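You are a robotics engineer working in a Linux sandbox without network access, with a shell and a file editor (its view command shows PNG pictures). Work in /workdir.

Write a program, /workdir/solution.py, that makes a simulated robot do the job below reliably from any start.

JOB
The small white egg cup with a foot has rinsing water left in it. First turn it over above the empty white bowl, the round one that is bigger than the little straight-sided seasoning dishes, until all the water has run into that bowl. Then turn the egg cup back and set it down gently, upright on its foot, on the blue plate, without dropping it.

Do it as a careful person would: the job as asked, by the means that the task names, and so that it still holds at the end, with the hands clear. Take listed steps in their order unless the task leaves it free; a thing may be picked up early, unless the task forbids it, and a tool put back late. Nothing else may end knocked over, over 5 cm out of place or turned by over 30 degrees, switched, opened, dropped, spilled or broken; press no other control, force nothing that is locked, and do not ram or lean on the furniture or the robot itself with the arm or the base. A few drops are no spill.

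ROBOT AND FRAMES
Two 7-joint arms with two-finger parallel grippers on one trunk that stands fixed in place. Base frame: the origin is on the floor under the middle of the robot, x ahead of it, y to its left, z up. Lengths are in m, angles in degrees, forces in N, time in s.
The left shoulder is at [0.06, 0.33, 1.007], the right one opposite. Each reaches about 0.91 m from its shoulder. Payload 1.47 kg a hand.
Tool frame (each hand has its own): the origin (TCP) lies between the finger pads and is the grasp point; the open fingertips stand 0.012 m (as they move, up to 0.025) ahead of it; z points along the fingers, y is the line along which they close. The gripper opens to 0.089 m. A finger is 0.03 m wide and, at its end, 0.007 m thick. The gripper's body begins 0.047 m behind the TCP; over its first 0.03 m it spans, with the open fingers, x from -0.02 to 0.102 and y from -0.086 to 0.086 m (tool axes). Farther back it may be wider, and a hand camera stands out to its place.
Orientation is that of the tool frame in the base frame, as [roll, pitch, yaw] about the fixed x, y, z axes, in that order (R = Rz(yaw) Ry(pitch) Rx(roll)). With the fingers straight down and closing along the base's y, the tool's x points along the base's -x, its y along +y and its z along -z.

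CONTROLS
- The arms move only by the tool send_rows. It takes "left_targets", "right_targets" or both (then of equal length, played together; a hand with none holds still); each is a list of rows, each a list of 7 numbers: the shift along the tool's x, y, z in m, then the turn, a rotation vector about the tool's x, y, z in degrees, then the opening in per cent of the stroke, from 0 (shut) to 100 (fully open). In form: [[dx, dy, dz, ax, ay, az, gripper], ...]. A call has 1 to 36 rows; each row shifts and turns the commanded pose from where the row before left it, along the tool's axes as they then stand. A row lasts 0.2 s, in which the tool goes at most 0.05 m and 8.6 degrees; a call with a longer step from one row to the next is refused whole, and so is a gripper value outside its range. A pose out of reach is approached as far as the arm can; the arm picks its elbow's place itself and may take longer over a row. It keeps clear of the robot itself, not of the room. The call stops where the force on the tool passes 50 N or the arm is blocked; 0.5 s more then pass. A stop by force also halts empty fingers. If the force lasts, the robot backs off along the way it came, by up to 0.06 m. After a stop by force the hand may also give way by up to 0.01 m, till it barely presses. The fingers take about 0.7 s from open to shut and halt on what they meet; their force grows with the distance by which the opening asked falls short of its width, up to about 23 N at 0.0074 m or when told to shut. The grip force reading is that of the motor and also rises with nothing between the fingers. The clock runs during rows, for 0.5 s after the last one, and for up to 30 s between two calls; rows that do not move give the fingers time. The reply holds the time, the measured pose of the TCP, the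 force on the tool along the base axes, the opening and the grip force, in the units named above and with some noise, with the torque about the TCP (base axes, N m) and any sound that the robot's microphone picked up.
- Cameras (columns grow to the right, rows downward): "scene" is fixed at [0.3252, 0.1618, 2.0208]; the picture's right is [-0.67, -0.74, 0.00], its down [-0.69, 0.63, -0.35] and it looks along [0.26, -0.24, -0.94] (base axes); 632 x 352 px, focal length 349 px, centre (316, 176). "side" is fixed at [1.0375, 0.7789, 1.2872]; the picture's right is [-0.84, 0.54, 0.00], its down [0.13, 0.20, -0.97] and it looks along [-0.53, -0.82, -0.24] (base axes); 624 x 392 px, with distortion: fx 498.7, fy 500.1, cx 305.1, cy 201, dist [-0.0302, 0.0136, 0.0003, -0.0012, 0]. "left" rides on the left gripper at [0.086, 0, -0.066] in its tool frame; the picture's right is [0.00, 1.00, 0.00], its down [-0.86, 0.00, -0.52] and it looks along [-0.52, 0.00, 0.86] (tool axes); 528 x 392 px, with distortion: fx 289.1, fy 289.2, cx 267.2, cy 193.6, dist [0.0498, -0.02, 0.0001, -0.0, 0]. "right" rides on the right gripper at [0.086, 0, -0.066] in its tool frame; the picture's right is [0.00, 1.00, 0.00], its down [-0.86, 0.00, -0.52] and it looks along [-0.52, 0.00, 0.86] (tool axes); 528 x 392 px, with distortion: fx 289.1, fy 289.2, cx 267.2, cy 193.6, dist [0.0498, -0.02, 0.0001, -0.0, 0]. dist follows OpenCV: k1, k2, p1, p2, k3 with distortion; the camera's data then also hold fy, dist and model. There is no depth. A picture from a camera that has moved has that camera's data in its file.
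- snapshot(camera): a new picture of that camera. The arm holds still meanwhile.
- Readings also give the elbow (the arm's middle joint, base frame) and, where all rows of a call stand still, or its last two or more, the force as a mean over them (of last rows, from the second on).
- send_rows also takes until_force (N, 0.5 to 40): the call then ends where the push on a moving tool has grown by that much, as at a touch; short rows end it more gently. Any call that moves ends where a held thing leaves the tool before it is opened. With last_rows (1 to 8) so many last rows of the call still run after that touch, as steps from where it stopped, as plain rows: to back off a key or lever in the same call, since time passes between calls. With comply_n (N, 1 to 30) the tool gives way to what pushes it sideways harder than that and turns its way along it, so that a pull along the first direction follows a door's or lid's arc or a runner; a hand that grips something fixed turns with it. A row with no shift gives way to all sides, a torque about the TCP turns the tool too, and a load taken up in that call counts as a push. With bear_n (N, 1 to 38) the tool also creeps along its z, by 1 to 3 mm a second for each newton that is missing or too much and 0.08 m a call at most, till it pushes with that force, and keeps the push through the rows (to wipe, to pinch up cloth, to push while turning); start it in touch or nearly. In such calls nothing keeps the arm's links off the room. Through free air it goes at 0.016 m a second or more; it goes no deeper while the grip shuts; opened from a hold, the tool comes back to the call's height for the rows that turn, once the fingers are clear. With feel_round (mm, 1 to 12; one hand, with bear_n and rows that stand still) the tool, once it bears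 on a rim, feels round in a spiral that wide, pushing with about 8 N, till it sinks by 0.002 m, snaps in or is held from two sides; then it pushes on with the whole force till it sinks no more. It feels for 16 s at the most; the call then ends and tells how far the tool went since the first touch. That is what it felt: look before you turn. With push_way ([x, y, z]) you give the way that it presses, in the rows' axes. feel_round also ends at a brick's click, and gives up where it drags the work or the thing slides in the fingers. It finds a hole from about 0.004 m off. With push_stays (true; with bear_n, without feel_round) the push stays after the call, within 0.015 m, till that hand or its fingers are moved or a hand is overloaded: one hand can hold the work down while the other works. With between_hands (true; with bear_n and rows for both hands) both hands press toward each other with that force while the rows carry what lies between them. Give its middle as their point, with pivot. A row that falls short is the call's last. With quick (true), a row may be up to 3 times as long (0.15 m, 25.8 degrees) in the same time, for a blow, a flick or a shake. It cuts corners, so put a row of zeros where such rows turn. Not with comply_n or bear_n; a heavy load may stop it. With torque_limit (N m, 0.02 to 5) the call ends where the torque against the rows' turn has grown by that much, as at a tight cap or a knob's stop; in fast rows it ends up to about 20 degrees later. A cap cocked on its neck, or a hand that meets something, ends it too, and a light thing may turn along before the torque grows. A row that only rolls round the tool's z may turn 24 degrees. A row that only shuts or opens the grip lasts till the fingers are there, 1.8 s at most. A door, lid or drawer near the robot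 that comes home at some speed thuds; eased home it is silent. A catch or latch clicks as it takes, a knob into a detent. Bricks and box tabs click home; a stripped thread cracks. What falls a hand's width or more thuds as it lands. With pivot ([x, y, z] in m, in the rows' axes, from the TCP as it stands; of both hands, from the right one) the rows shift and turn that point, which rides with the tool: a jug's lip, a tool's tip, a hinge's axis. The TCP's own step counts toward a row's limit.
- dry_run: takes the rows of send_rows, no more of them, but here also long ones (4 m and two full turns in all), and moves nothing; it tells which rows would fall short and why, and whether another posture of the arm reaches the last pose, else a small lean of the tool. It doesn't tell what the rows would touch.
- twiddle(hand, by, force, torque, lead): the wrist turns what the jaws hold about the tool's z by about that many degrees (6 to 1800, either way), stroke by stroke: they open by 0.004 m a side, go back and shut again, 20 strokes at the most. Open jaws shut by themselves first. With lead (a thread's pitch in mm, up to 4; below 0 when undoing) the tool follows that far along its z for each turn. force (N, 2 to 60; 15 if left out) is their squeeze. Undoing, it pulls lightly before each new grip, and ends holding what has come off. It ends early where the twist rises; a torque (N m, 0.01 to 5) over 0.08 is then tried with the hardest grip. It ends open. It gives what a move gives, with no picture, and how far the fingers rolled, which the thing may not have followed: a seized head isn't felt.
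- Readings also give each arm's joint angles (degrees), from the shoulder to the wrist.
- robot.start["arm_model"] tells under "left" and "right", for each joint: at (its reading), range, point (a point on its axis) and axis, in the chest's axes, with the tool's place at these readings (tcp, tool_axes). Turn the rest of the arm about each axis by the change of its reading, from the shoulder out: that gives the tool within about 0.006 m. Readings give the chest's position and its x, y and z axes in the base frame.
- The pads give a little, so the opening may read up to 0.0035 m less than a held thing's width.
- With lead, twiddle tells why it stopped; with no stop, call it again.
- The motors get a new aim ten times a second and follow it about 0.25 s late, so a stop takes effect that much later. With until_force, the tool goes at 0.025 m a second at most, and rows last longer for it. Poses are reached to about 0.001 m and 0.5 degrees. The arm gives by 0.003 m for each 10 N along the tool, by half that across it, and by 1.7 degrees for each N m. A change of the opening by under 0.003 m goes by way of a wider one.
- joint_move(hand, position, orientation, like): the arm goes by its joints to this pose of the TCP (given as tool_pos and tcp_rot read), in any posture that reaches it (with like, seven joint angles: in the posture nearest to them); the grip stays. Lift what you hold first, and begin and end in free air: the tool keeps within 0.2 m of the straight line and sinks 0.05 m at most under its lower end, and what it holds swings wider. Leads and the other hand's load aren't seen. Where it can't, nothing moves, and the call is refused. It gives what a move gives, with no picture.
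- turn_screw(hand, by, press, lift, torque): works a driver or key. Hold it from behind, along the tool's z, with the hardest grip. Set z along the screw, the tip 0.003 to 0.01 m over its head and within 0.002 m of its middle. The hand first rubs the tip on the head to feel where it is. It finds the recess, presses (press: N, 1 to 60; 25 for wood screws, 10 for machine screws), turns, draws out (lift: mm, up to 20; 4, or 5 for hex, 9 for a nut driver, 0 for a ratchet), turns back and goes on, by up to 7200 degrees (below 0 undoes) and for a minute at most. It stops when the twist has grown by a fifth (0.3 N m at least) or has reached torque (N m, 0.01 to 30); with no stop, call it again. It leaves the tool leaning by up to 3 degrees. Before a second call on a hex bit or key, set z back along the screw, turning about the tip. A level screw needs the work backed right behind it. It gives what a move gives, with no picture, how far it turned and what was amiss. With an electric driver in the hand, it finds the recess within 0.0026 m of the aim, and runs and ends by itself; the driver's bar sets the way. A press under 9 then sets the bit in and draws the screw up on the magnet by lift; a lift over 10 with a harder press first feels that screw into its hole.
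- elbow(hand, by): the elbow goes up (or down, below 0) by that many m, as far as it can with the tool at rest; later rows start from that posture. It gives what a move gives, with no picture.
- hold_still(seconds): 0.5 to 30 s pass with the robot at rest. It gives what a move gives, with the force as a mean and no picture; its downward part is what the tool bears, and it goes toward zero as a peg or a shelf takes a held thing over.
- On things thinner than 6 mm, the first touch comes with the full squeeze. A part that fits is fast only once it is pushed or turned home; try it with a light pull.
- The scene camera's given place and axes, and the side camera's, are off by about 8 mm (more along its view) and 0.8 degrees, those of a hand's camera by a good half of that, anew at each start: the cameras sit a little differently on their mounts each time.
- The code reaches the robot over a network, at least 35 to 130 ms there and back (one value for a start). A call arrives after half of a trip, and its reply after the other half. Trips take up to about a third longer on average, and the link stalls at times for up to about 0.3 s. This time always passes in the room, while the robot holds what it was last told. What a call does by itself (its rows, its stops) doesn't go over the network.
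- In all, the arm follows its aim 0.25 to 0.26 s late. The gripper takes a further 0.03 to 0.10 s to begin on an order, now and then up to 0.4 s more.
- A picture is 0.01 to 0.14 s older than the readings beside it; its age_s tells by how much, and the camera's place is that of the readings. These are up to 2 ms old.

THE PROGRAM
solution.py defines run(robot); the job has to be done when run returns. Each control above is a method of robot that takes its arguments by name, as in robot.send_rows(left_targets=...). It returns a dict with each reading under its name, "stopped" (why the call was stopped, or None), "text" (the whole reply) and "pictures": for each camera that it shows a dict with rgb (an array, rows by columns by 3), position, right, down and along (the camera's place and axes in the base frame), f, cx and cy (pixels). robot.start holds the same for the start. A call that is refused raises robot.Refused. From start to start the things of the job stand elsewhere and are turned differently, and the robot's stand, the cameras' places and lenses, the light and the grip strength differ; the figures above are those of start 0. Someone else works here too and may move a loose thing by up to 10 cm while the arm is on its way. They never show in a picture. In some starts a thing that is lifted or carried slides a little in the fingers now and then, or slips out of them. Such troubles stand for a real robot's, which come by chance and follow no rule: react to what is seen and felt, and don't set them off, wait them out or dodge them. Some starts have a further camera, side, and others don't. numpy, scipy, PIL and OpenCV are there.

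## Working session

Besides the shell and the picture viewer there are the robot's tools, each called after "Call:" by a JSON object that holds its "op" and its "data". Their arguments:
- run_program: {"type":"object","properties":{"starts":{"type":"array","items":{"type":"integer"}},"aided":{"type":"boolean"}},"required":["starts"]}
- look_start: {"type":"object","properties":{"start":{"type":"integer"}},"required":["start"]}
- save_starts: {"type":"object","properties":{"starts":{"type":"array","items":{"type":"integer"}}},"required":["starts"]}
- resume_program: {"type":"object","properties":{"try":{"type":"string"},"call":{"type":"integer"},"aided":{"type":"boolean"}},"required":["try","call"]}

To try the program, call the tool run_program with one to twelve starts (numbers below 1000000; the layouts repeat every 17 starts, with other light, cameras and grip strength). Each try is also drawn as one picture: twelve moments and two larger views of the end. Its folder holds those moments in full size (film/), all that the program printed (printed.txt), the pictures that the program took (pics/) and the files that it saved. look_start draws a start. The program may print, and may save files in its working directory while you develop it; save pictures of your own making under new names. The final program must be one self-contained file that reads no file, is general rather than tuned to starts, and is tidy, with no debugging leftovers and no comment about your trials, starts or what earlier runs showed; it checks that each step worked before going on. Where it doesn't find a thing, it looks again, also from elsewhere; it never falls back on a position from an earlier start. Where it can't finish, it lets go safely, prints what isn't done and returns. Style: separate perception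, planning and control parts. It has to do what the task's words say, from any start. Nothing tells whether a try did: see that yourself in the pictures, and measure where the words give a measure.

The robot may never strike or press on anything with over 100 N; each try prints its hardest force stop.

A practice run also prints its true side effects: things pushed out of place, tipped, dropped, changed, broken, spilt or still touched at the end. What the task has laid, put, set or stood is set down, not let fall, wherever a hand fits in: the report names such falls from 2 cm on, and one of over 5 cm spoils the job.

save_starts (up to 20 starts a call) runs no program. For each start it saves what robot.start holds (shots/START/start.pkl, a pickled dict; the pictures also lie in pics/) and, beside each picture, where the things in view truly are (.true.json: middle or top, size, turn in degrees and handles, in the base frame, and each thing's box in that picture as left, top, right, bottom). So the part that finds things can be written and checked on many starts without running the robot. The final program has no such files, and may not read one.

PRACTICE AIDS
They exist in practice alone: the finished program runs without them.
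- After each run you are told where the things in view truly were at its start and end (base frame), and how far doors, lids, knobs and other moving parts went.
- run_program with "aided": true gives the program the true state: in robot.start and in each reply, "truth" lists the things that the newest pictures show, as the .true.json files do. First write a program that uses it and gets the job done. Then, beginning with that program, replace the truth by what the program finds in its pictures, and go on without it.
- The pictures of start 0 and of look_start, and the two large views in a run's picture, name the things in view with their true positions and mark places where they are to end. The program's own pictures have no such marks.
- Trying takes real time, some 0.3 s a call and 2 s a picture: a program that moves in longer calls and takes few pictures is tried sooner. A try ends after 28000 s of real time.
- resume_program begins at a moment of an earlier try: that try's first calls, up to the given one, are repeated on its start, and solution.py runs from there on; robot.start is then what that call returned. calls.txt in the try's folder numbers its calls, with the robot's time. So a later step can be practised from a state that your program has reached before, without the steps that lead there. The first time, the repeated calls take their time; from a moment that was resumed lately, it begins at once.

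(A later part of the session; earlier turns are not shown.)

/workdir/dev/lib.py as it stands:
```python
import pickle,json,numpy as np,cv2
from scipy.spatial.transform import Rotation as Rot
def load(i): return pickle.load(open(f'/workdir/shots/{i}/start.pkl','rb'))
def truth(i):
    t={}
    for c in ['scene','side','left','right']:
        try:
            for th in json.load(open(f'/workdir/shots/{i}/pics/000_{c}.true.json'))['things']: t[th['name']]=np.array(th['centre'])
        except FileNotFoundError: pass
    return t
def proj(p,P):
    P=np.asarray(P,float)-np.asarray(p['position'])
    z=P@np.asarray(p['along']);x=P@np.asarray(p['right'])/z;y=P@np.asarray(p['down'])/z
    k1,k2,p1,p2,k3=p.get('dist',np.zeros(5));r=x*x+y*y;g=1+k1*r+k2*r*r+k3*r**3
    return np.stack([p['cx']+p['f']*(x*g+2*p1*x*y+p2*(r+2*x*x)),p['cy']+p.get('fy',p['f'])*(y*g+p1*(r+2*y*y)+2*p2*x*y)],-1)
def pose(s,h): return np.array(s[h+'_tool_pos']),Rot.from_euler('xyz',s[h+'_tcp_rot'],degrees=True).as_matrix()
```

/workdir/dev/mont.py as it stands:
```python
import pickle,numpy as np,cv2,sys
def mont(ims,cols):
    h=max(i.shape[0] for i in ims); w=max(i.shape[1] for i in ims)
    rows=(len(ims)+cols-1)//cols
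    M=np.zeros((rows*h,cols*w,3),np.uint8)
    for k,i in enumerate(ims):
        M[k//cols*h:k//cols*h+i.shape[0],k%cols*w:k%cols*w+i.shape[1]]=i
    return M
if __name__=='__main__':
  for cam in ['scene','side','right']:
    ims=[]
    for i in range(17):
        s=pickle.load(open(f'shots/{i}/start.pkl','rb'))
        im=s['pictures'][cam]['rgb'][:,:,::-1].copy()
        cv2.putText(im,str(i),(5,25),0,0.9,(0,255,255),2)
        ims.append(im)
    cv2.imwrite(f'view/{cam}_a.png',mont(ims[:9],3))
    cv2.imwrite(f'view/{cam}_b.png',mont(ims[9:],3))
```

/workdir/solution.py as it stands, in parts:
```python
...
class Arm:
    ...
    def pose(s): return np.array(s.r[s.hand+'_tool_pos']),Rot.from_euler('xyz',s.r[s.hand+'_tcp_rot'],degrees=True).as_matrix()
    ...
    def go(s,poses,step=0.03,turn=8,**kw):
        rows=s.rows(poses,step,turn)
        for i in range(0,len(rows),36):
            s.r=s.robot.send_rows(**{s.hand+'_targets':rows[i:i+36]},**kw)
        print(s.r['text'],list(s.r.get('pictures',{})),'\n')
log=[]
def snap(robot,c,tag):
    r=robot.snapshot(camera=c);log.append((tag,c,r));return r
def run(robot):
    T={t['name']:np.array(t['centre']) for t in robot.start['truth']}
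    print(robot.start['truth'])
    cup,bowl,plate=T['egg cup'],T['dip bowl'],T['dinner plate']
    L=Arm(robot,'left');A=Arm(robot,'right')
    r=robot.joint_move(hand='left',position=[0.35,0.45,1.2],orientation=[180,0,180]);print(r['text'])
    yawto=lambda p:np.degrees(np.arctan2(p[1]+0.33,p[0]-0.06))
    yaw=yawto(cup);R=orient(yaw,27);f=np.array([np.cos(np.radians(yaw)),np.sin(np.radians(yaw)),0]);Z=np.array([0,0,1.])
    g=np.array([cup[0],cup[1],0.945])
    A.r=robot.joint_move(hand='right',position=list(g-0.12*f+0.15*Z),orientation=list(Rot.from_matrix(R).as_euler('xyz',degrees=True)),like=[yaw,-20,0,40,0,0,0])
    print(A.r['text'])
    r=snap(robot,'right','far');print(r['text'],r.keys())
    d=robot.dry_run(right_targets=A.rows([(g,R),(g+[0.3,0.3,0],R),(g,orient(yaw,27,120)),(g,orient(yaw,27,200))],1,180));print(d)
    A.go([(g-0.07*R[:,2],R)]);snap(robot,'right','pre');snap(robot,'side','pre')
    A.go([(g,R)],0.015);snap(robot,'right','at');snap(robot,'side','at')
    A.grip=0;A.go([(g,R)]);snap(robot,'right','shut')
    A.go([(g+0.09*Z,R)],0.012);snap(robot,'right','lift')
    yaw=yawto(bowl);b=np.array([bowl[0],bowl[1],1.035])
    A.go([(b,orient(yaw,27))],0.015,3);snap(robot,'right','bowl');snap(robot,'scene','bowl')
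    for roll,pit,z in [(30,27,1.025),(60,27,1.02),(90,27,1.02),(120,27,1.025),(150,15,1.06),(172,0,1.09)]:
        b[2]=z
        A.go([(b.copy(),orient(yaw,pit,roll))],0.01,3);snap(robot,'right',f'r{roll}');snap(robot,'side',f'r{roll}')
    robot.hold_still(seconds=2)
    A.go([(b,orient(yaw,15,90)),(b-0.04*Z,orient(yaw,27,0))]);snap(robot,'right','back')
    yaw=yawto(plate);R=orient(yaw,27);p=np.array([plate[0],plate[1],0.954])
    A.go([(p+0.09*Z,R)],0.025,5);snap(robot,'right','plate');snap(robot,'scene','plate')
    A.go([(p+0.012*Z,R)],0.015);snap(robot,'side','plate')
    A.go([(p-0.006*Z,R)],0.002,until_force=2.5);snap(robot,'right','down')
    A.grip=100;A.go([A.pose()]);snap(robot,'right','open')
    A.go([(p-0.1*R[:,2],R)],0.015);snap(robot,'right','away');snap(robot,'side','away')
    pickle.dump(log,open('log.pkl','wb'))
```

```bash
cd /workdir; ls runs/002_start0 runs/002_start0/pics; cat runs/002_start0/calls.txt | cut -c1-200 | head -60; grep -v -E "^left|chest|torque|finger" runs/002_start0/printed.txt | cut -c1-900 | head -150
```

```text
runs/002_start0:
calls.txt
film
film.png
log.pkl
pics
printed.txt
solution.py

runs/002_start0/pics:
000_left.json
000_left.png
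000_right.json
000_right.png
000_scene.json
000_scene.png
000_side.json
000_side.png
004_right.json
004_right.png
007_right.json
007_right.png
008_side.json
008_side.png
010_right.json
010_right.png
011_side.json
011_side.png
014_right.json
014_right.png
016_right.json
016_right.png
019_right.json
019_right.png
020_scene.json
020_scene.png
022_right.json
022_right.png
023_side.json
023_side.png
026_right.json
026_right.png
027_side.json
027_side.png
029_right.json
029_right.png
030_side.json
030_side.png
033_right.json
033_right.png
034_side.json
034_side.png
036_right.json
036_right.png
037_side.json
037_side.png
040_right.json
040_right.png
041_side.json
041_side.png
045_right.json
045_right.png
047_right.json
047_right.png
048_scene.json
048_scene.png
050_side.json
050_side.png
054_right.json
054_right.png
057_right.json
057_right.png
059_right.json
059_right.png
060_side.json
060_side.png
1 2.4 s joint_move
2 6.4 s joint_move
3 6.5 s snapshot
4 6.7 s dry_run
5 8.3 s send_rows
6 8.4 s snapshot
7 8.5 s snapshot
8 10.2 s send_rows
9 10.3 s snapshot
10 10.4 s snapshot
11 11.9 s send_rows
12 12.0 s snapshot
13 14.3 s send_rows
14 14.4 s snapshot
15 18.8 s send_rows
16 19.0 s snapshot
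17 19.1 s snapshot
18 21.7 s send_rows
19 21.9 s snapshot
20 22.0 s snapshot
21 24.6 s send_rows
22 24.7 s snapshot
23 24.9 s snapshot
24 27.5 s send_rows
25 27.6 s snapshot
26 27.8 s snapshot
27 30.6 s send_rows
28 30.7 s snapshot
29 30.8 s snapshot
30 33.7 s send_rows
31 33.8 s snapshot
32 33.9 s snapshot
33 36.4 s send_rows
34 36.5 s snapshot
35 36.6 s snapshot
36 39.3 s hold_still
37 44.5 s send_rows
38 44.6 s snapshot
39 48.9 s send_rows
40 49.0 s snapshot
41 49.1 s snapshot
42 50.0 s send_rows
43 50.1 s snapshot
44 51.1 s send_rows
45 52.2 s send_rows
46 53.6 s send_rows
47 53.7 s snapshot
48 55.0 s send_rows
49 55.1 s snapshot
50 56.0 s send_rows
51 56.1 s snapshot
52 56.2 s snapshot
[{'name': 'egg cup', 'centre': [0.654, -0.078, 0.931], 'size': [0.05, 0.05, 0.062], 'yaw': 21.0, 'tilt': 0, 'foot_top_z': [0.9, 0.962]}, {'name': 'dip bowl', 'centre': [0.692, -0.36, 0.927], 'size': [0.125, 0.123, 0.055], 'yaw': 20.0, 'tilt': 0, 'foot_top_z': [0.9, 0.955]}, {'name': 'dinner plate', 'centre': [0.665, 0.244, 0.912], 'size': [0.27, 0.266, 0.025], 'yaw': -167.0, 'tilt': 0, 'foot_top_z': [0.9, 0.925]}]
time_s: 2.4
right_tool_pos: [0.3444, -0.1871, 1.2733]
right_tcp_rot: [180.0, 0.0, 180.0]
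right_wrist_force: [0.7, -0.1, -0.1]
right_joint angles: [72.7, -20.6, -29.7, 80.8, -11.3, 116.9, -140.5]
right_elbow: [0.0661, -0.3962, 1.2947]
time_s: 6.4
right_tool_pos: [0.5434, -0.1248, 1.0954]
right_tcp_rot: [179.5, -63.1, 23.5]
right_wrist_force: [-0.5, -0.5, 0.5]
right_joint angles: [106.8, -31.8, -56.4, 134.3, 77.0, -39.6, -86.6]
right_elbow: [0.1388, -0.4416, 1.2705]
taken dict_keys(['stopped', 'text', 'taken', 'truth', 'pictures'])
{'stopped': None, 'text': 'right hand would fall short: row 2, 3 (row 2: the arm is stretched; short by 0.153 m and 0.0 degrees; another posture of the arm reaches the last pose)', 'right hand would fall short': 'row 2, 3 (row 2: the arm is stretched; short by 0.153 m and 0.0 degrees; another posture of the arm reaches the last pose)', 'truth': [{'name': 'egg cup', 'centre': [0.654, -0.078, 0.931], 'size': [0.05, 0.05, 0.062], 'yaw': 21.0, 'tilt': 0, 'foot_top_z': [0.9, 0.962]}, {'name': 'dip bowl', 'centre': [0.692, -0.36, 0.927], 'size': [0.125, 0.123, 0.055], 'yaw': 20.0, 'tilt': 0, 'foot_top_z': [0.9, 0.955]}, {'name': 'dinner plate', 'centre': [0.665, 0.244, 0.912], 'size': [0.27, 0.266, 0.025], 'yaw': -167.0, 'tilt': 0, 'foot_top_z': [0.9, 0.925]}, {'name': 'roasted tomato', 'centre': [0.942, -0.062, 0.925], 'size': [0.058, 0.048, 0.038], 'yaw': 35.0, 'tilt': 0, 'foot_top_z': [0.90
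time_s: 8.3
right_tool_pos: [0.596, -0.1021, 0.978]
right_tcp_rot: [-179.3, -63.1, 22.4]
right_wrist_force: [-0.3, 0.9, -1.0]
right_joint angles: [138.6, -37.8, -96.9, 137.2, 40.9, -47.2, -60.1]
right_elbow: [0.2336, -0.4152, 1.2359]
right joints allow a turn about the tool's z of: [310.0, -160.0]

time_s: 10.2
right_tool_pos: [0.6543, -0.0785, 0.943]
right_tcp_rot: [-179.6, -62.6, 22.7]
right_wrist_force: [0.2, -0.4, -0.5]
right_joint angles: [153.7, -45.7, -111.0, 123.4, 37.9, -46.0, -63.9]
right_elbow: [0.2803, -0.384, 1.197]
right joints allow a turn about the tool's z of: [310.0, -150.0]

time_s: 11.9
right_tool_pos: [0.654, -0.0779, 0.9456]
right_tcp_rot: [179.5, -63.3, 23.4]
right_wrist_force: [0.3, 0.4, 0.1]
right_joint angles: [153.7, -45.9, -110.9, 123.7, 37.0, -46.9, -63.6]
right_elbow: [0.2818, -0.3882, 1.1971]
right joints allow a turn about the tool's z of: [310.0, -150.0]

time_s: 14.3
right_tool_pos: [0.6541, -0.0783, 1.0346]
right_tcp_rot: [179.9, -62.8, 23.0]
right_wrist_force: [0.4, 0.4, -1.2]
right_joint angles: [150.0, -29.0, -106.4, 118.6, 57.3, -33.2, -71.3]
right_elbow: [0.2186, -0.3642, 1.2561]
right joints allow a turn about the tool's z of: [320.0, -150.0]

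time_s: 18.8
right_tool_pos: [0.692, -0.3595, 1.0349]
right_tcp_rot: [-179.8, -62.8, -2.8]
right_wrist_force: [1.1, -0.2, -0.4]
right_joint angles: [120.9, -26.1, -104.6, 122.6, 54.3, -32.2, -66.1]
right_elbow: [0.1765, -0.4253, 1.2628]
right joints allow a turn about the tool's z of: [320.0, -170.0]

time_s: 21.7
right_tool_pos: [0.692, -0.3606, 1.0242]
right_tcp_rot: [-135.2, -50.7, -54.9]
right_wrist_force: [0.4, -0.6, -1.7]
right_joint angles: [119.1, -38.4, -97.2, 121.2, 55.2, -41.9, -46.6]
right_elbow: [0.1957, -0.4663, 1.2358]
right joints allow a turn about the tool's z of: [290.0, -200.0]

time_s: 24.6
right_tool_pos: [0.6924, -0.3586, 1.0209]
right_tcp_rot: [-120.2, -26.4, -78.4]
right_wrist_force: [-1.0, 0.0, -1.6]
right_joint angles: [119.4, -49.0, -91.4, 119.1, 55.9, -50.0, -26.0]
right_elbow: [0.2166, -0.4986, 1.1979]
right joints allow a turn about the tool's z of: [260.0, -230.0]

time_s: 27.5
right_tool_pos: [0.6923, -0.3606, 1.0193]
right_tcp_rot: [-117.3, -0.1, -92.6]
right_wrist_force: [0.8, 0.7, -0.2]
right_joint angles: [119.7, -58.1, -86.1, 117.1, 56.1, -56.4, -5.1]
right_elbow: [0.2295, -0.5191, 1.1645]
right joints allow a turn about the tool's z of: [230.0, -260.0]

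time_s: 30.6
right_tool_pos: [0.6913, -0.36, 1.0256]
right_tcp_rot: [-120.7, 26.6, -107.6]
right_wrist_force: [-1.2, -0.3, -0.5]
right_joint angles: [121.3, -66.8, -80.5, 115.3, 54.6, -63.5, 17.6]
right_elbow: [0.2407, -0.5293, 1.1287]
right joints allow a turn about the tool's z of: [200.0, -290.0]

time_s: 33.7
right_tool_pos: [0.692, -0.3598, 1.06]
right_tcp_rot: [-118.0, 56.9, -116.8]
right_wrist_force: [0.0, 0.1, -0.8]
right_joint angles: [121.6, -80.3, -74.2, 120.9, 35.5, -71.1, 45.6]
right_elbow: [0.2538, -0.5493, 1.073]
right joints allow a turn about the tool's z of: [170.0, -320.0]

time_s: 36.4
right_tool_pos: [0.6905, -0.359, 1.09]
right_tcp_rot: [-88.4, 81.7, -91.0]
right_wrist_force: [0.2, -0.2, -1.4]
right_joint angles: [122.4, -94.3, -71.8, 126.2, 12.9, -72.4, 63.7]
right_elbow: [0.2567, -0.552, 1.0029]
right joints allow a turn about the tool's z of: [140.0, -340.0]

time_s: 44.5
right_tool_pos: [0.6921, -0.3603, 1.0497]
right_tcp_rot: [-179.9, -62.8, -2.8]
right_wrist_force: [-0.1, 0.1, 0.2]
right_joint angles: [128.1, -14.1, -118.5, 125.4, 43.7, -23.0, -47.3]
right_elbow: [0.1562, -0.3752, 1.2845]
right joints allow a turn about the tool's z of: [320.0, -170.0]

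time_s: 48.9
right_tool_pos: [0.673, 0.0632, 1.0458]
right_tcp_rot: [-179.4, -63.1, 28.9]
right_wrist_force: [0.0, 0.4, -1.3]
right_joint angles: [175.2, -59.5, -95.4, 84.3, 64.2, -52.4, -110.1]
right_elbow: [0.3177, -0.2965, 1.1513]
right hand out of reach, approached as far as the arm can: row 18 (row 18: joint 1 at its end (1 is at the shoulder); short by 0.011 m and 1.0 degrees)
right joints allow a turn about the tool's z of: [290.0, -60.0]

time_s: 50.0
right_tool_pos: [0.6736, 0.0639, 1.0454]
right_tcp_rot: [-179.3, -63.1, 29.0]
right_wrist_force: [0.2, 0.1, -1.1]
right_joint angles: [175.3, -60.8, -94.0, 83.9, 63.2, -53.4, -111.0]
right_elbow: [0.3193, -0.301, 1.1464]
right hand out of reach, approached as far as the arm can: row 1 (row 1: joint 1 at its end (1 is at the shoulder); short by 0.014 m and 1.0 degrees)
right joints allow a turn about the tool's z of: [290.0, -60.0]

time_s: 53.6
right_tool_pos: [0.6758, 0.0639, 1.0401]
right_tcp_rot: [-178.4, -62.9, 28.1]
right_wrist_force: [0.6, 0.0, -0.9]
right_joint angles: [175.3, -61.3, -94.3, 83.8, 63.0, -52.9, -110.7]
right_elbow: [0.3209, -0.2982, 1.1425]
right hand out of reach, approached as far as the arm can: row 4 (row 4: joint 1 at its end (1 is at the shoulder); short by 0.004 m and 0.0 degrees)
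right joints allow a turn about the tool's z of: [290.0, -60.0]

time_s: 55.0
right_tool_pos: [0.676, 0.0639, 1.0403]
right_tcp_rot: [-178.5, -63.0, 28.2]
right_wrist_force: [0.1, -0.4, 0.1]
right_mean force: [-0.12, 0.01, 0.02]
right_joint angles: [175.3, -61.3, -94.3, 83.8, 63.0, -52.9, -110.7]
right_elbow: [0.3209, -0.2982, 1.1425]
right joints allow a turn about the tool's z of: [290.0, -60.0]
heard: thud [] 

time_s: 56.0
right_tool_pos: [0.6751, 0.0659, 1.0392]
```

View /workdir/runs/002_start0/film.png

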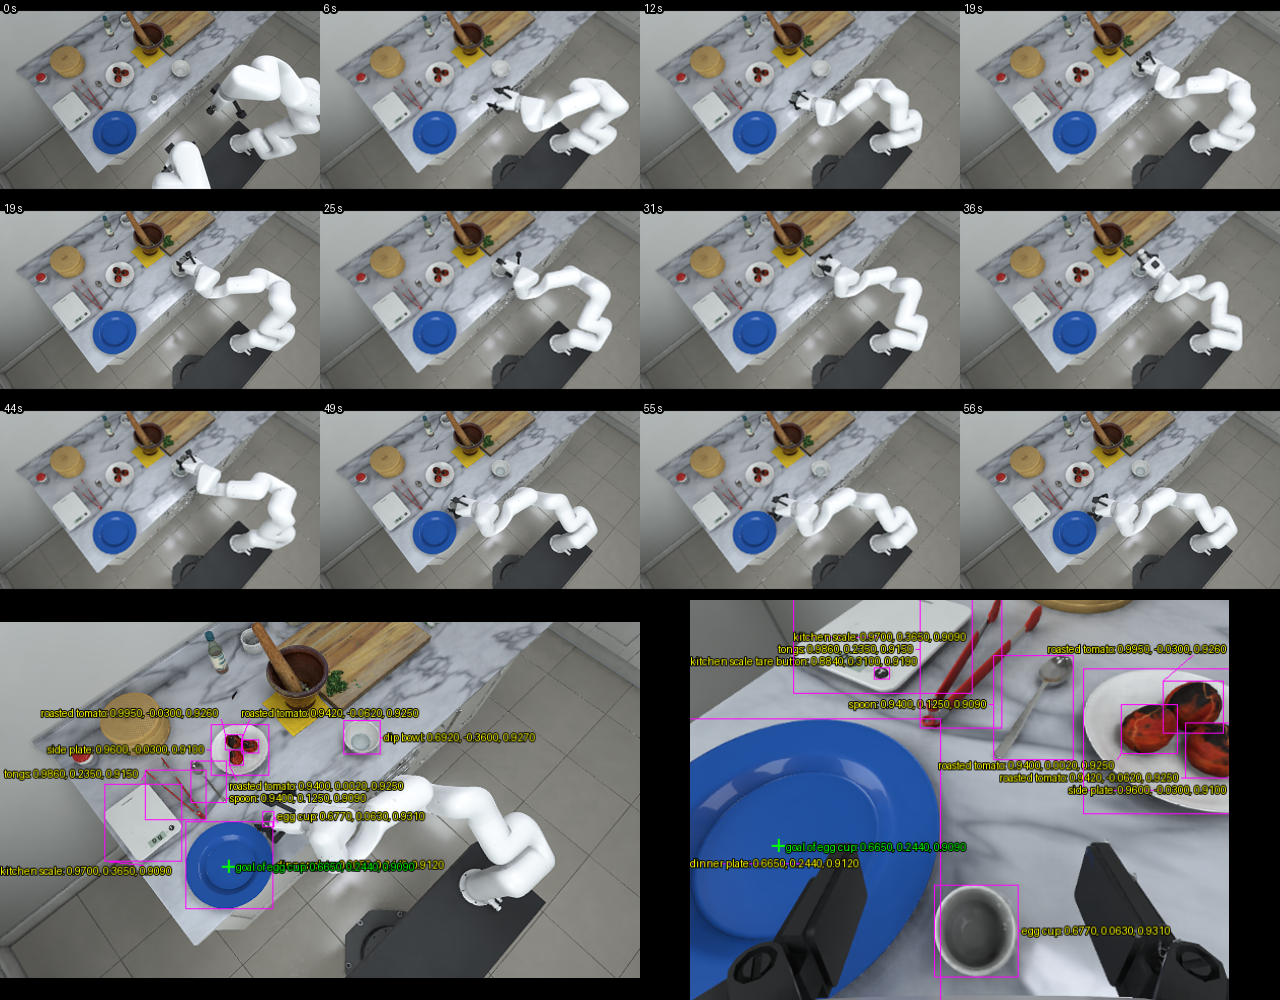

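```bash
cd /workdir; cat > dev/sheet.py <<'E'
import sys,glob,cv2,os
sys.path.insert(0,'/workdir/dev')
from mont import mont
run,cams=sys.argv[1],sys.argv[2].split(',')
cols=int(sys.argv[3]) if len(sys.argv)>3 else 4
lo=int(sys.argv[4]) if len(sys.argv)>4 else 1
hi=int(sys.argv[5]) if len(sys.argv)>5 else 10000
ims=[]
for f in sorted(glob.glob(glob.glob(f'/workdir/runs/{run}*')[0]+'/pics/*.png')):
    b=os.path.basename(f)[:-4]
    if b.split('_')[1] in cams and lo<=int(b.split('_')[0])<=hi:
        im=cv2.imread(f);cv2.putText(im,b,(5,20),0,0.6,(0,255,255),2);ims.append(im)
M=mont(ims,cols)
if M.shape[1]>2000: M=cv2.resize(M,None,fx=2000/M.shape[1],fy=2000/M.shape[1],interpolation=cv2.INTER_AREA)
cv2.imwrite('/workdir/view/sheet.png',M)
E
python3 dev/sheet.py 002 side 3; cp view/sheet.png view/sheet2.png; python3 dev/sheet.py 002 right 4
```

```text
(no output)
```

View /workdir/view/sheet.png

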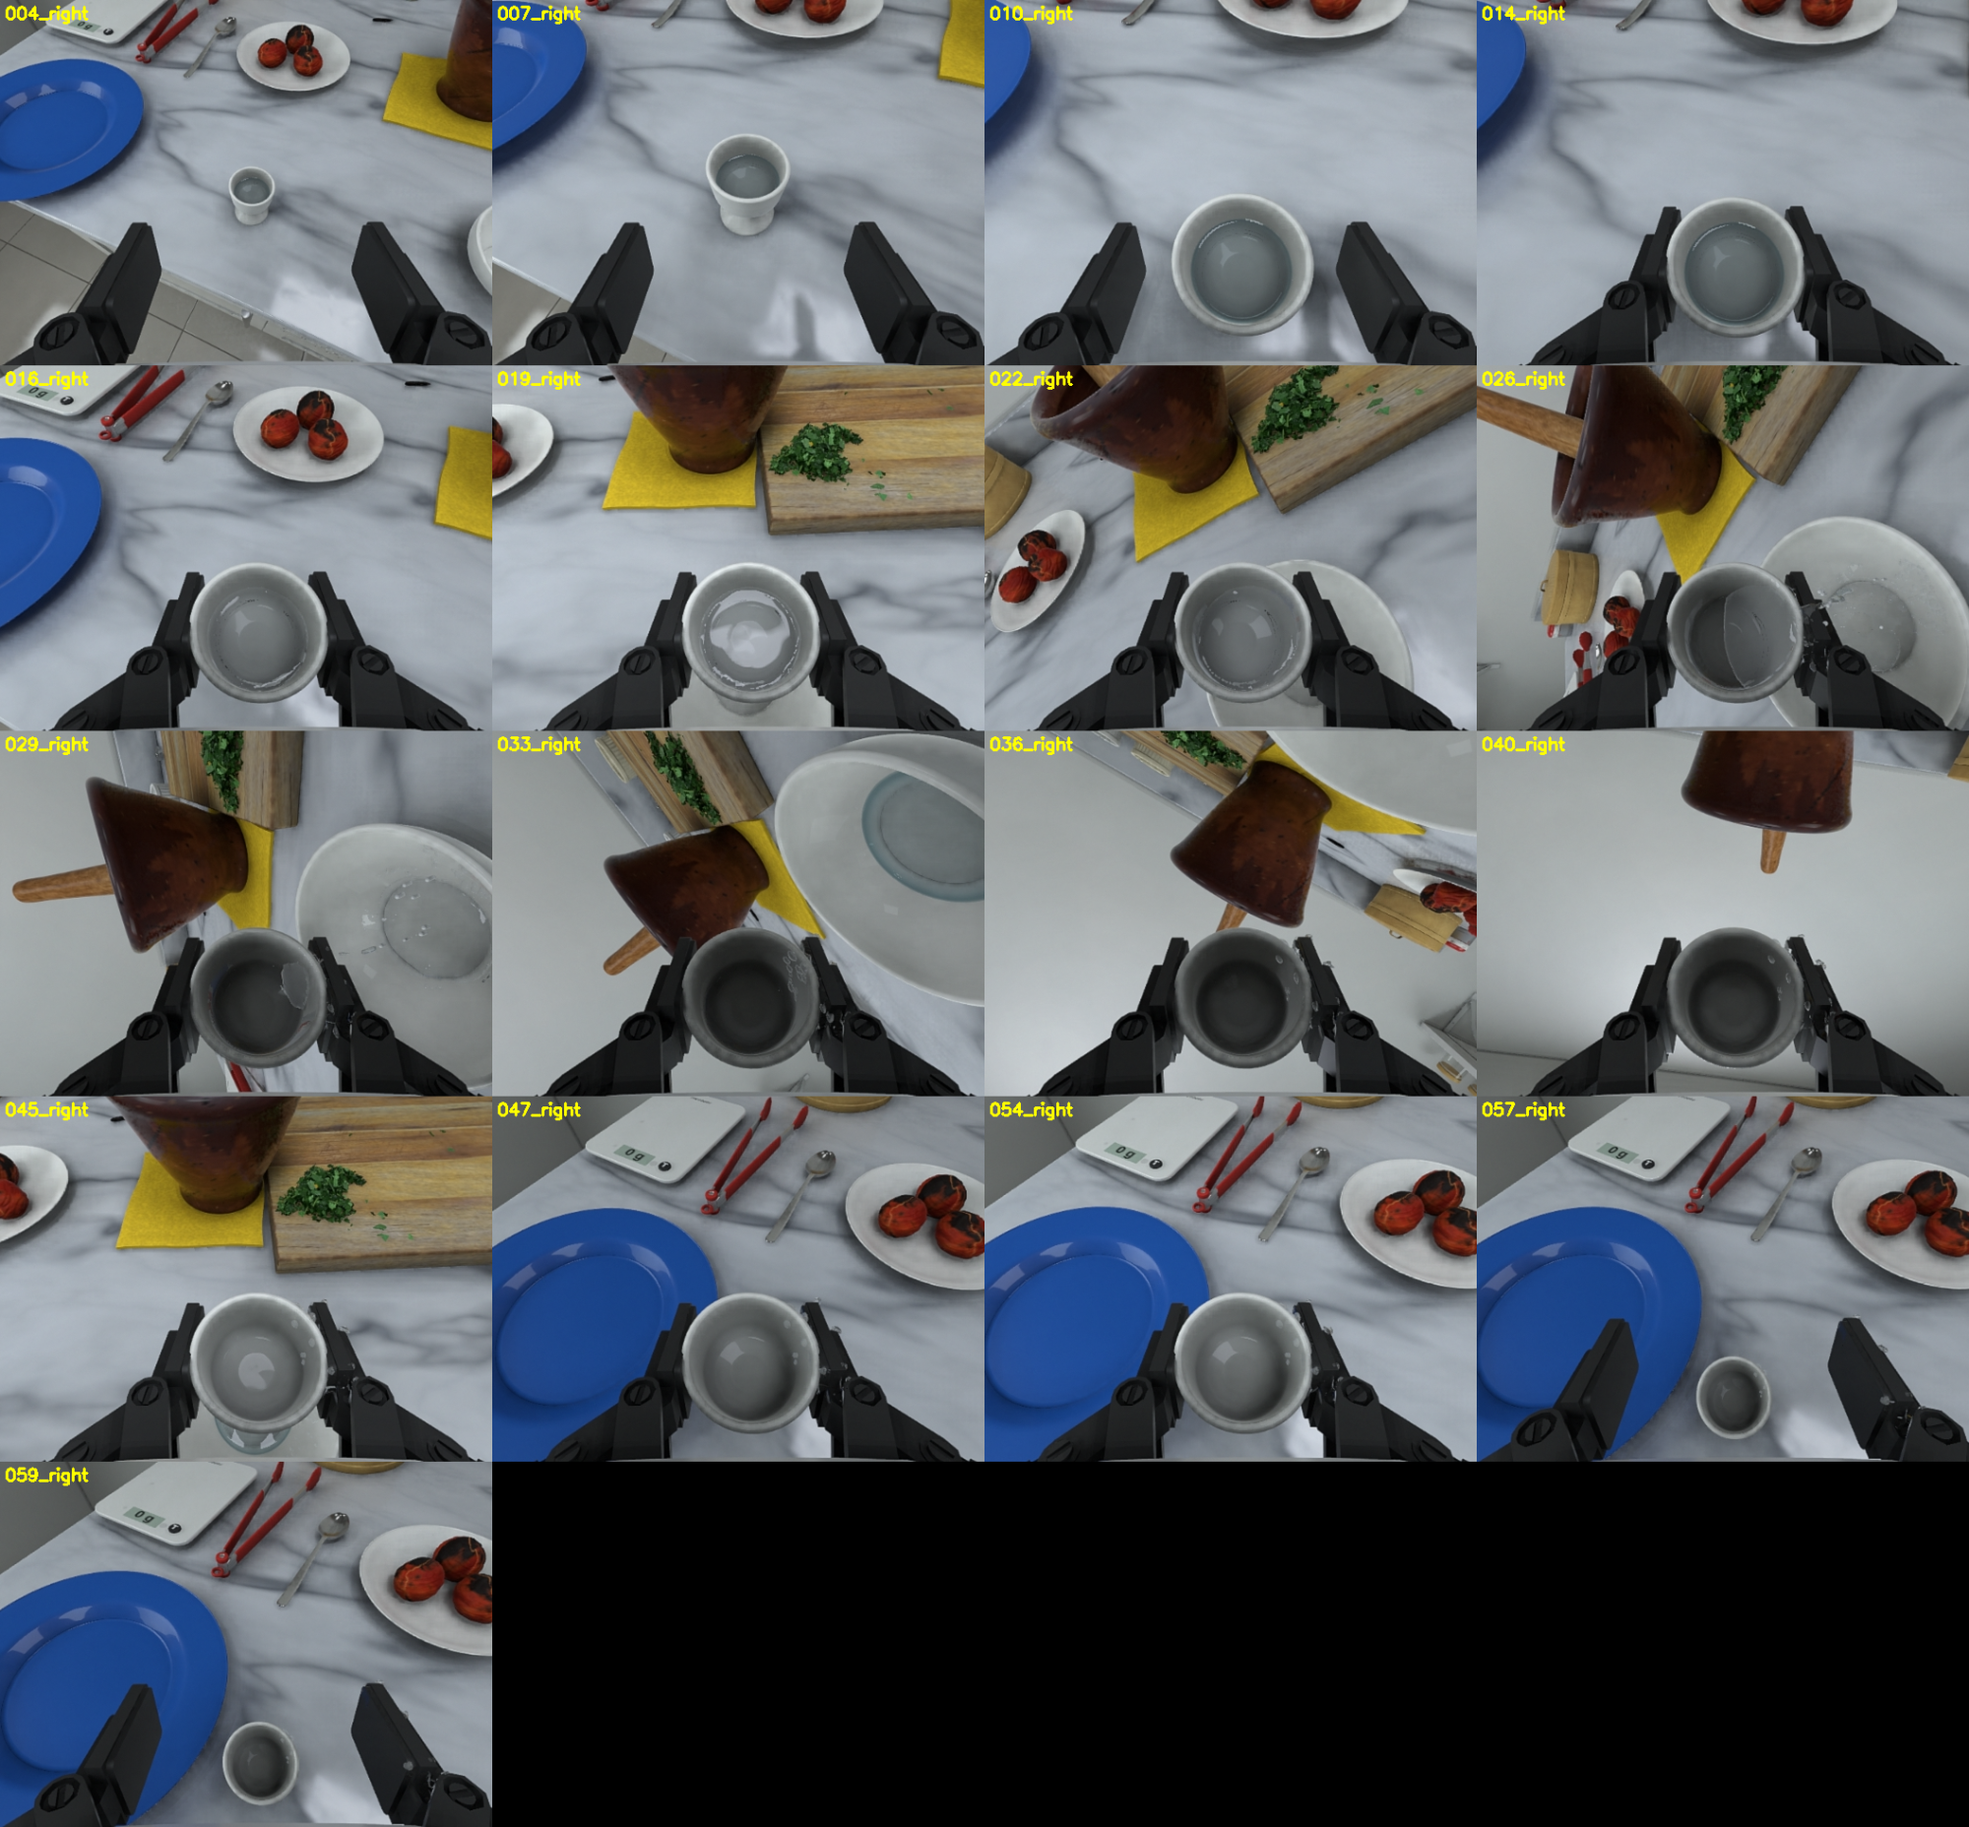

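View /workdir/view/sheet2.png

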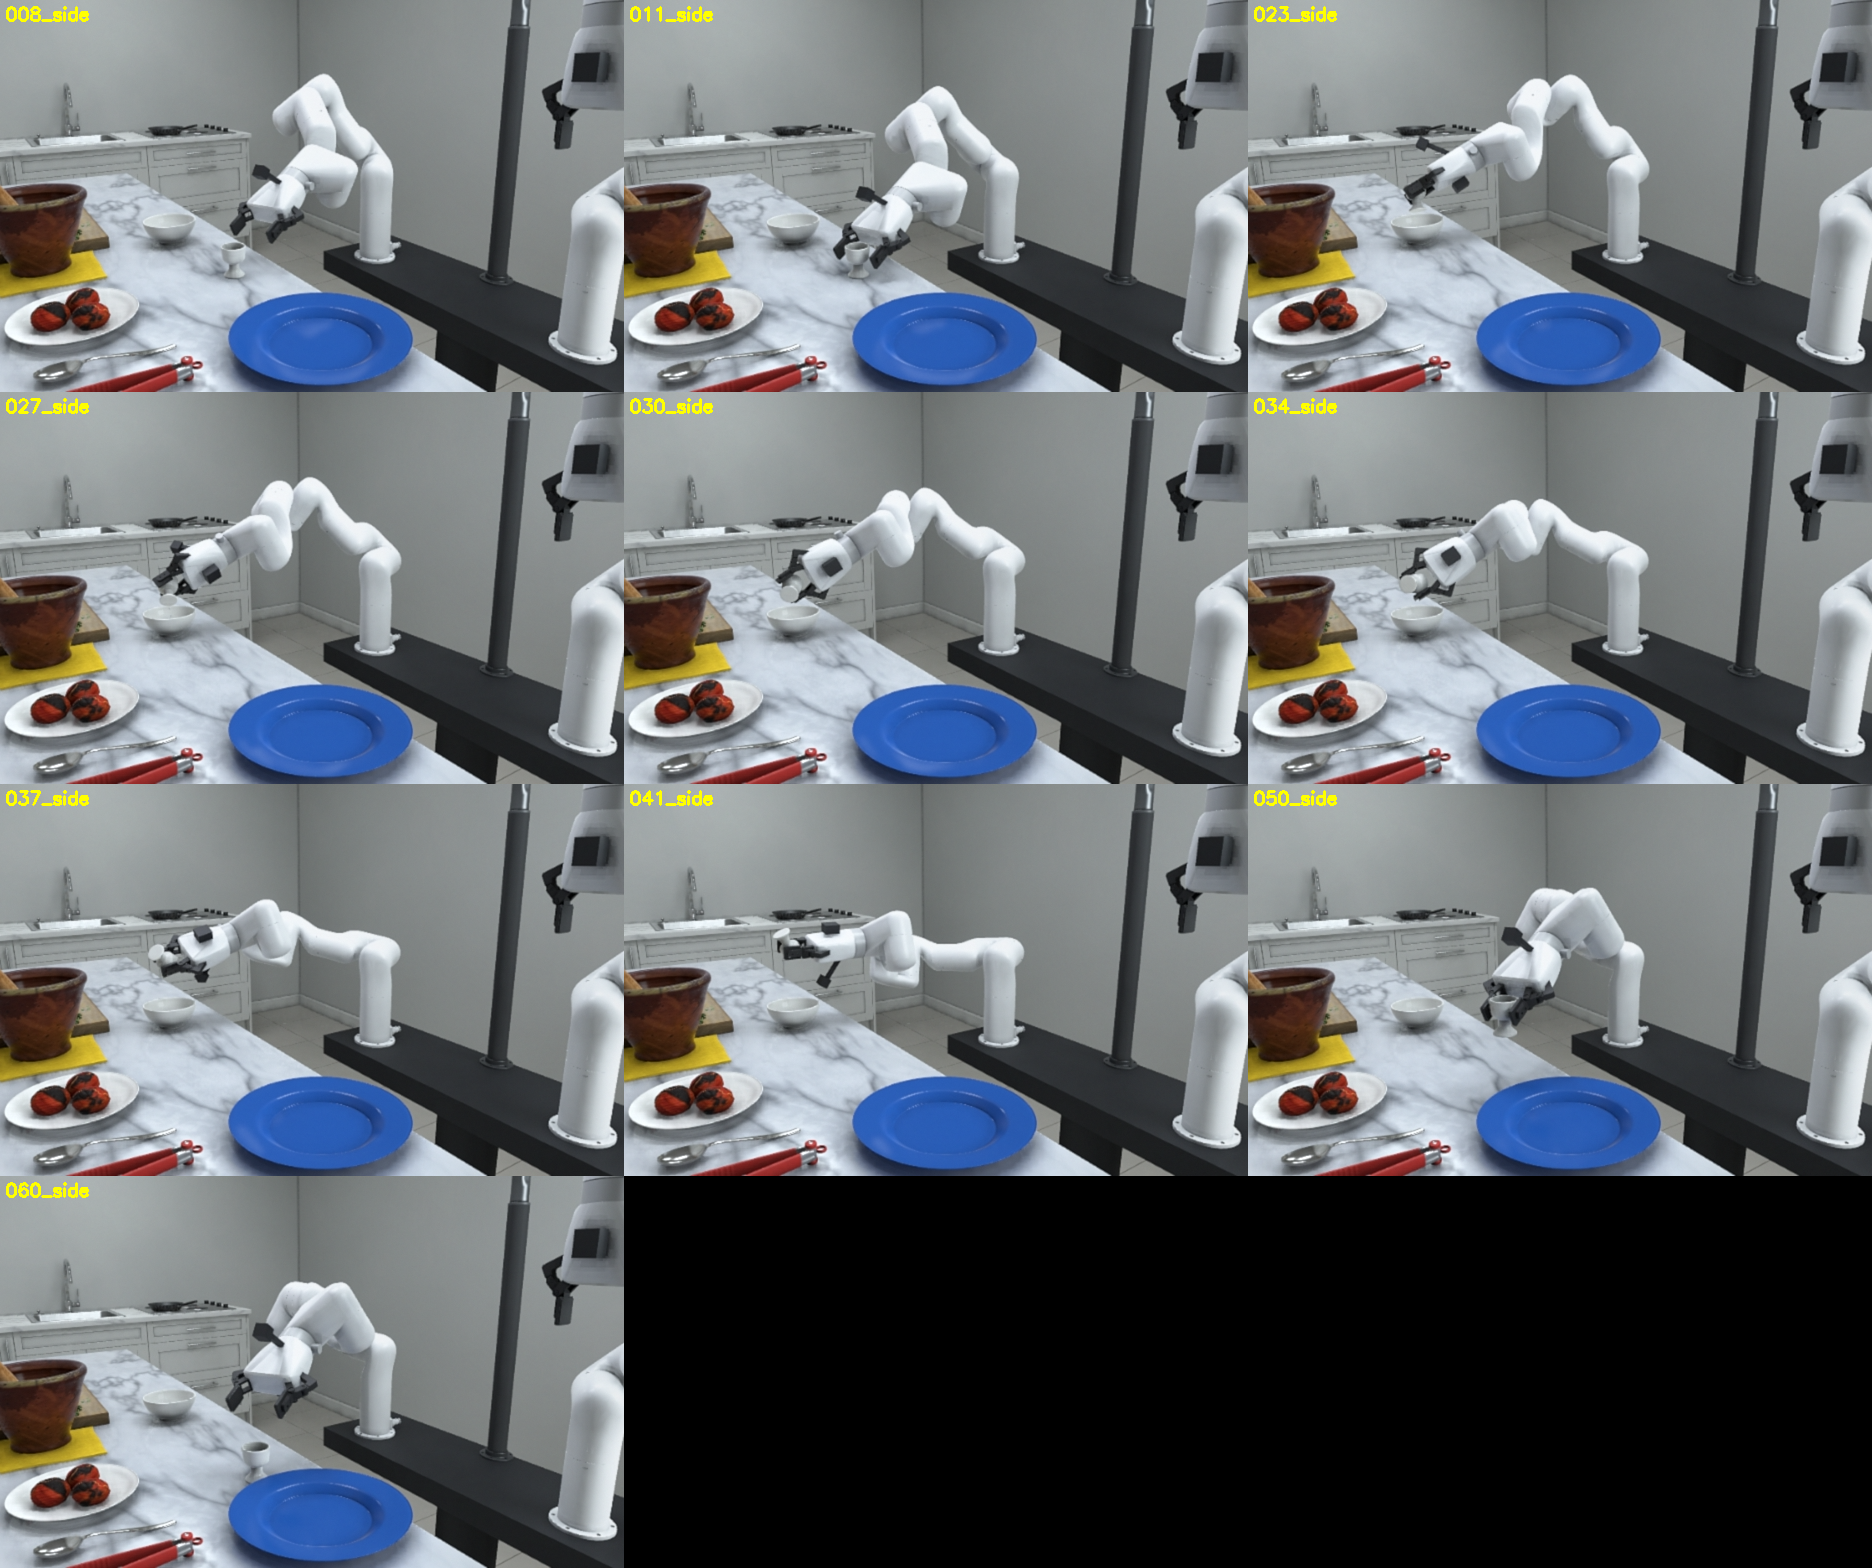

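```bash
cd /workdir; cat > dev/kin.py <<'E'
from lib import *
class Chain:
    def __init__(s,start,hand):
        m=start['arm_model'][hand];C=np.array(start['chest axes']).T;o=np.array(start['chest position'])
        s.at=np.radians(m['at']);s.lim=np.radians(m['range'])
        s.pt=np.array(m['point'])@C.T+o;ax=np.array(m['axis'])@C.T;s.ax=ax/np.linalg.norm(ax,axis=1)[:,None]
        s.tcp=C@np.array(m['tcp'])+o;s.R=Rot.from_matrix(C@np.array(m['tool_axes']).T).as_matrix()
    def fk(s,q):
        R=np.eye(3);t=np.zeros(3);P=[];A=[]
        Ms=Rot.from_rotvec(s.ax*(q-s.at)[:,None]).as_matrix()
        for i in range(7):
            P.append(R@s.pt[i]+t);A.append(R@s.ax[i])
            t=t+R@(s.pt[i]-Ms[i]@s.pt[i]);R=R@Ms[i]
        return R@s.tcp+t,R@s.R,np.array(P),np.array(A)
    def jac(s,q):
        p,R,P,A=s.fk(q);return p,R,np.vstack([np.cross(A,p-P).T,A.T])
    def ik(s,q,p,R,W=np.ones(7),it=50):
        q=q.copy()
        for _ in range(it):
            a,B,J=s.jac(q);e=np.r_[p-a,Rot.from_matrix(R@B.T).as_rotvec()]
            if np.linalg.norm(e)<1e-4:break
            d=W*(J.T@np.linalg.solve((J*W)@J.T+1e-4*np.eye(6),e));d*=min(1,0.3/np.abs(d).max())
            q=np.clip(q+d,*s.lim.T)
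        return q,np.linalg.norm(e)
def orient(yaw,pitch,roll=0):
    return Rot.from_euler('ZYX',[yaw,pitch,roll],degrees=True).as_matrix()@np.array([[0,0,1],[0,-1,0],[1,0,0]],float)
E
cd dev; python3 -c "
from kin import *
np.set_printoptions(precision=3,suppress=True,linewidth=150)
s=load(0)
for h in ['left','right']:
    c=Chain(s,h);p,R,P,A=c.fk(np.zeros(7));print(h,p,R,'\n',np.c_[P,A])
c=Chain(s,'right')
print(c.fk(np.radians([175.3, -61.3, -94.3, 83.8, 63.0, -52.9, -110.7]))[::2])
for seed in [[23,20,0,100,0,-30,0],[23,20,0,100,0,30,0],[23,20,0,100,170,30,170]]:
  for p in [[0.5434,-0.1248,1.0954],[0.654,-0.078,0.945],[0.665,0.244,0.954]]:
    yaw=np.degrees(np.arctan2(p[1]+.33,p[0]-.06))
    q,e=c.ik(np.radians(seed),np.array(p),orient(yaw,27));print(np.degrees(q),e,c.fk(q)[2][[3,5]].ravel())
"
```

```text
left [-0.041  0.33   1.889] [[-1.  0.  0.]
 [-0. -1. -0.]
 [ 0. -0.  1.]] 
 [[ 0.06   0.33   1.007  0.     0.    -1.   ]
 [ 0.06   0.33   1.007  0.     1.     0.   ]
 [ 0.06   0.33   1.3    0.    -0.    -1.   ]
 [ 0.113  0.33   1.3    0.     1.     0.   ]
 [ 0.035  0.33   1.643 -0.     0.    -1.   ]
 [ 0.035  0.33   1.643 -0.     1.     0.   ]
 [-0.041  0.33   1.74  -0.     0.    -1.   ]]
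right [-0.041 -0.33   1.889] [[-1. -0.  0.]
 [ 0. -1. -0.]
 [ 0. -0.  1.]] 
 [[ 0.06  -0.33   1.007  0.     0.     1.   ]
 [ 0.06  -0.33   1.007  0.     1.     0.   ]
 [ 0.06  -0.33   1.3    0.    -0.     1.   ]
 [ 0.112 -0.33   1.3    0.     1.     0.   ]
 [ 0.035 -0.33   1.643  0.    -0.     1.   ]
 [ 0.035 -0.33   1.643  0.     1.    -0.   ]
 [-0.041 -0.33   1.74   0.    -0.     1.   ]]
(array([0.676, 0.064, 1.04 ]), array([[ 0.06 , -0.33 ,  1.007],
       [ 0.06 , -0.33 ,  1.007],
       [ 0.316, -0.351,  1.148],
       [ 0.322, -0.299,  1.144],
       [ 0.461,  0.022,  1.177],
       [ 0.461,  0.022,  1.177],
       [ 0.56 , -0.003,  1.108]]))
[ 23.023 -17.972  -0.056 148.241  -0.123 -13.271   0.09 ] 3.81685089114648e-07 [ 0.023 -0.346  1.302  0.309 -0.224  1.14 ]
[ 22.978  23.015   0.002 129.212  -0.028 -35.229   0.014] 5.057385342824397e-06 [ 0.21  -0.266  1.256  0.42  -0.177  0.989]
[ 43.617  51.581   1.807  76.253   9.189 -10.986  -9.728] 8.767418899144619e-05 [ 0.249 -0.148  1.148  0.472  0.079  0.999]
[ 23.087 -17.982  -0.062 148.253   0.108 -13.272  -0.111] 5.939457112368729e-05 [ 0.023 -0.346  1.302  0.309 -0.224  1.14 ]
[ 22.936  23.015   0.054 129.216  -0.003 -35.233  -0.022] 3.0248918128871818e-05 [ 0.21  -0.266  1.256  0.42  -0.177  0.989]
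[ 43.392  51.564  -1.125  76.373  -5.888 -11.      6.196] 1.3104533088738807e-05 [ 0.251 -0.151  1.148  0.486  0.063  0.999]
[ 23.08  -12.043  -0.141 119.508 175.     -9.569 175.   ] 0.17338284643738533 [ 0.051 -0.334  1.305  0.373 -0.198  1.276]
[ 21.333  17.939   1.645 109.198 175.     10.166 175.   ] 0.16550476241180012 [ 0.19  -0.278  1.27   0.484 -0.152  1.125]
[ 43.064  61.066   1.955  37.24  175.    -18.71  175.   ] 0.13214197965993443 [ 0.265 -0.136  1.103  0.517  0.106  1.13 ]
```

```bash
cd /workdir/dev; cat > fitctl.py <<'E'
from kin import *
import re
np.set_printoptions(precision=1,suppress=True,linewidth=170)
txt=open('../runs/002_start0/printed.txt').read()
Q=[np.radians(eval(m)) for m in re.findall(r'right_joint angles: (\[.*\])',txt)][1:]
c=Chain(load(0),'right')
def follow(q,p1,R1,W):
    p0,R0=c.fk(q)[:2];rv=Rot.from_matrix(R0.T@R1).as_rotvec()
    for t in np.linspace(0,1,31)[1:]:
        q,e=c.ik(q,p0+t*(p1-p0),R0@Rot.from_rotvec(rv*t).as_matrix(),W,6)
    return q
for a,b in zip(Q[:12],Q[1:13]):
    p,R=c.fk(b)[:2]
    q=follow(a,p,R,np.ones(7))
    print(np.degrees(b-a),np.degrees(q-b))
E
python3 fitctl.py
```

```text
[ 31.8  -6.  -40.5   2.9 -36.1  -7.6  26.5] [-0.1 -1.2  0.7 -0.2  0.6 -0.7 -1.4]
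[ 15.1  -7.9 -14.1 -13.8  -3.    1.2  -3.8] [-0.2 -0.4  0.4 -0.1  0.2 -0.2 -0.5]
[ 0.  -0.2  0.1  0.3 -0.9 -0.9  0.3] [-0. -0.  0. -0.  0. -0. -0.]
[-3.7 16.9  4.5 -5.1 20.3 13.7 -7.7] [ 0.4  0.8 -0.9  0.3 -0.5  0.6  1.2]
[-29.1   2.9   1.8   4.   -3.    1.    5.2] [-0.2 -0.5  0.5 -0.1  0.4 -0.4 -0.8]
[ -1.8 -12.3   7.4  -1.4   0.9  -9.7  19.5] [ 0.   0.4 -0.3  0.1 -0.1  0.3  0.4]
[  0.3 -10.6   5.8  -2.1   0.7  -8.1  20.6] [-0.   0.1 -0.1  0.   0.   0.1  0.1]
[ 0.3 -9.1  5.3 -2.   0.2 -6.4 20.9] [ 0.  -0.2  0.1 -0.  -0.  -0.1 -0.2]
[ 1.6 -8.7  5.6 -1.8 -1.5 -7.1 22.7] [-0.  0. -0.  0.  0.  0.  0.]
[  0.3 -13.5   6.3   5.6 -19.1  -7.6  28. ] [-0.   0.1 -0.1  0.   0.   0.1  0.1]
[  0.8 -14.    2.4   5.3 -22.6  -1.3  18.1] [ 0.2 -0.5  0.3 -0.  -0.  -0.1 -0.5]
[   5.7   80.2  -46.7   -0.8   30.8   49.4 -111. ] [ 10.4   4.  -14.8   2.6 -15.    2.2  17.1]
```

```bash
cd /workdir; python3 - <<'E'
old=open('solution.py').read()
head=old[:old.index('def run(robot)')].replace("print(s.r['text'],list(s.r.get('pictures',{})),'\\n')","print(s.r['time_s'],s.r[s.hand+'_joint angles'],np.round((s.pose()[0]-poses[-1][0])*1e3,1),s.r['stopped'],[k for k in s.r if 'reach' in k or 'heard' in k],s.r[s.hand+'_finger_gap'],s.r[s.hand+'_wrist_force'])")
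kin=open('dev/kin.py').read().replace('from lib import *','')
open('solution.py','w').write(head+kin+'''
def run(robot):
    T={t['name']:np.array(t['centre']) for t in robot.start['truth']}
    cup,bowl,plate=T['egg cup'],T['dip bowl'],T['dinner plate']
    A=Arm(robot,'right');c=Chain(robot.start,'right')
    r=robot.joint_move(hand='left',position=[0.35,0.45,1.2],orientation=[180,0,180])
    yawto=lambda p:np.degrees(np.arctan2(p[1]+0.33,p[0]-0.06))
    yaw=yawto(cup);R=orient(yaw,27);f=np.array([np.cos(np.radians(yaw)),np.sin(np.radians(yaw)),0]);Z=np.array([0,0,1.])
    g=np.array([cup[0],cup[1],0.945]);look=g-0.09*f+0.13*Z
    q,e=c.ik(np.radians([yaw,20,0,100,0,-30,0]),look,R);print('like',np.degrees(q))
    A.r=robot.joint_move(hand='right',position=list(look),orientation=list(Rot.from_matrix(R).as_euler('xyz',degrees=True)),like=list(np.degrees(q)))
    print(A.r['right_joint angles'],A.r['time_s'])
    def show(r): print(r['time_s'],np.round((np.array(r['right_tool_pos'])-look)*1e3,1),np.round(np.degrees(Rot.from_matrix(R.T@Rot.from_euler('xyz',r['right_tcp_rot'],degrees=True).as_matrix()).as_rotvec()),2))
    show(A.r)
    for k in range(4):
        robot.send_rows(right_targets=[[0,0.02,0.01,0,0,0,100]]*3)
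        show(robot.send_rows(right_targets=[[0,-0.02,-0.01,0,0,0,100]]*3))
        if k>1: show(robot.hold_still(seconds=0.5));A.r=robot.send_rows(right_targets=[[0,0,0,0,0,0,100]]);show(A.r)
    snap(robot,'right','far')
    A.go([(g-0.085*R[:,2],R)]);snap(robot,'right','pre')
    A.go([(g,R)],0.015);snap(robot,'right','at');snap(robot,'side','at')
    A.grip=0;A.go([(g,R)]);snap(robot,'right','shut')
    A.go([(g+0.08*Z,R)],0.012)
    yaw=yawto(bowl);a=np.radians(27);psi=np.radians(30)
    u=np.array([np.cos(a),0,-np.sin(a)]);far=np.array([np.sin(a),0,np.cos(a)]);d=np.cos(psi)*far+np.sin(psi)*np.array([0,1,0]);lip=0.017*u+0.025*d
    def pour(th):
        h=np.interp(th,[0,30,60,110,165],[0.14,0.12,0.09,0.085,0.17]);t=np.radians(th);gv=-np.cos(t)*u+np.sin(t)*d
        Q=orient(yaw,np.degrees(np.arcsin(gv[2])),np.degrees(np.arctan2(gv[1],-gv[0])))
        assert abs((Q@gv)[2]+1)<1e-6
        return np.array([bowl[0],bowl[1],0.9+h])-Q@lip,Q
    A.go([pour(0)],0.015,3);snap(robot,'right','bowl');snap(robot,'scene','bowl')
    t0=0
    for th in [20,45,60,80,100,130,165]:
        A.go([pour(t) for t in np.arange(t0+2.5,th+.1,2.5)]);t0=th;snap(robot,'right',f'r{th}');snap(robot,'side',f'r{th}')
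    robot.hold_still(seconds=3);snap(robot,'right','held')
    A.go([pour(t) for t in np.arange(160,-1,-5)]);snap(robot,'right','back')
    yaw=yawto(plate);R=orient(yaw,27);p=np.array([plate[0],plate[1],0.954])
    A.go([(p+0.07*Z,R)],0.025,5);snap(robot,'right','plate');snap(robot,'scene','plate')
    A.go([(p+0.012*Z,R)],0.015);snap(robot,'side','plate')
    A.go([(p-0.006*Z,R)],0.002,until_force=2.5);print(A.r['text']);snap(robot,'right','down')
    A.grip=100;A.go([A.pose()]);snap(robot,'right','open')
    A.go([(p-0.1*R[:,2],R)],0.015);snap(robot,'right','away');snap(robot,'side','away')
    pickle.dump(log,open('log.pkl','wb'))
''')
E
```

```text
(no output)
```

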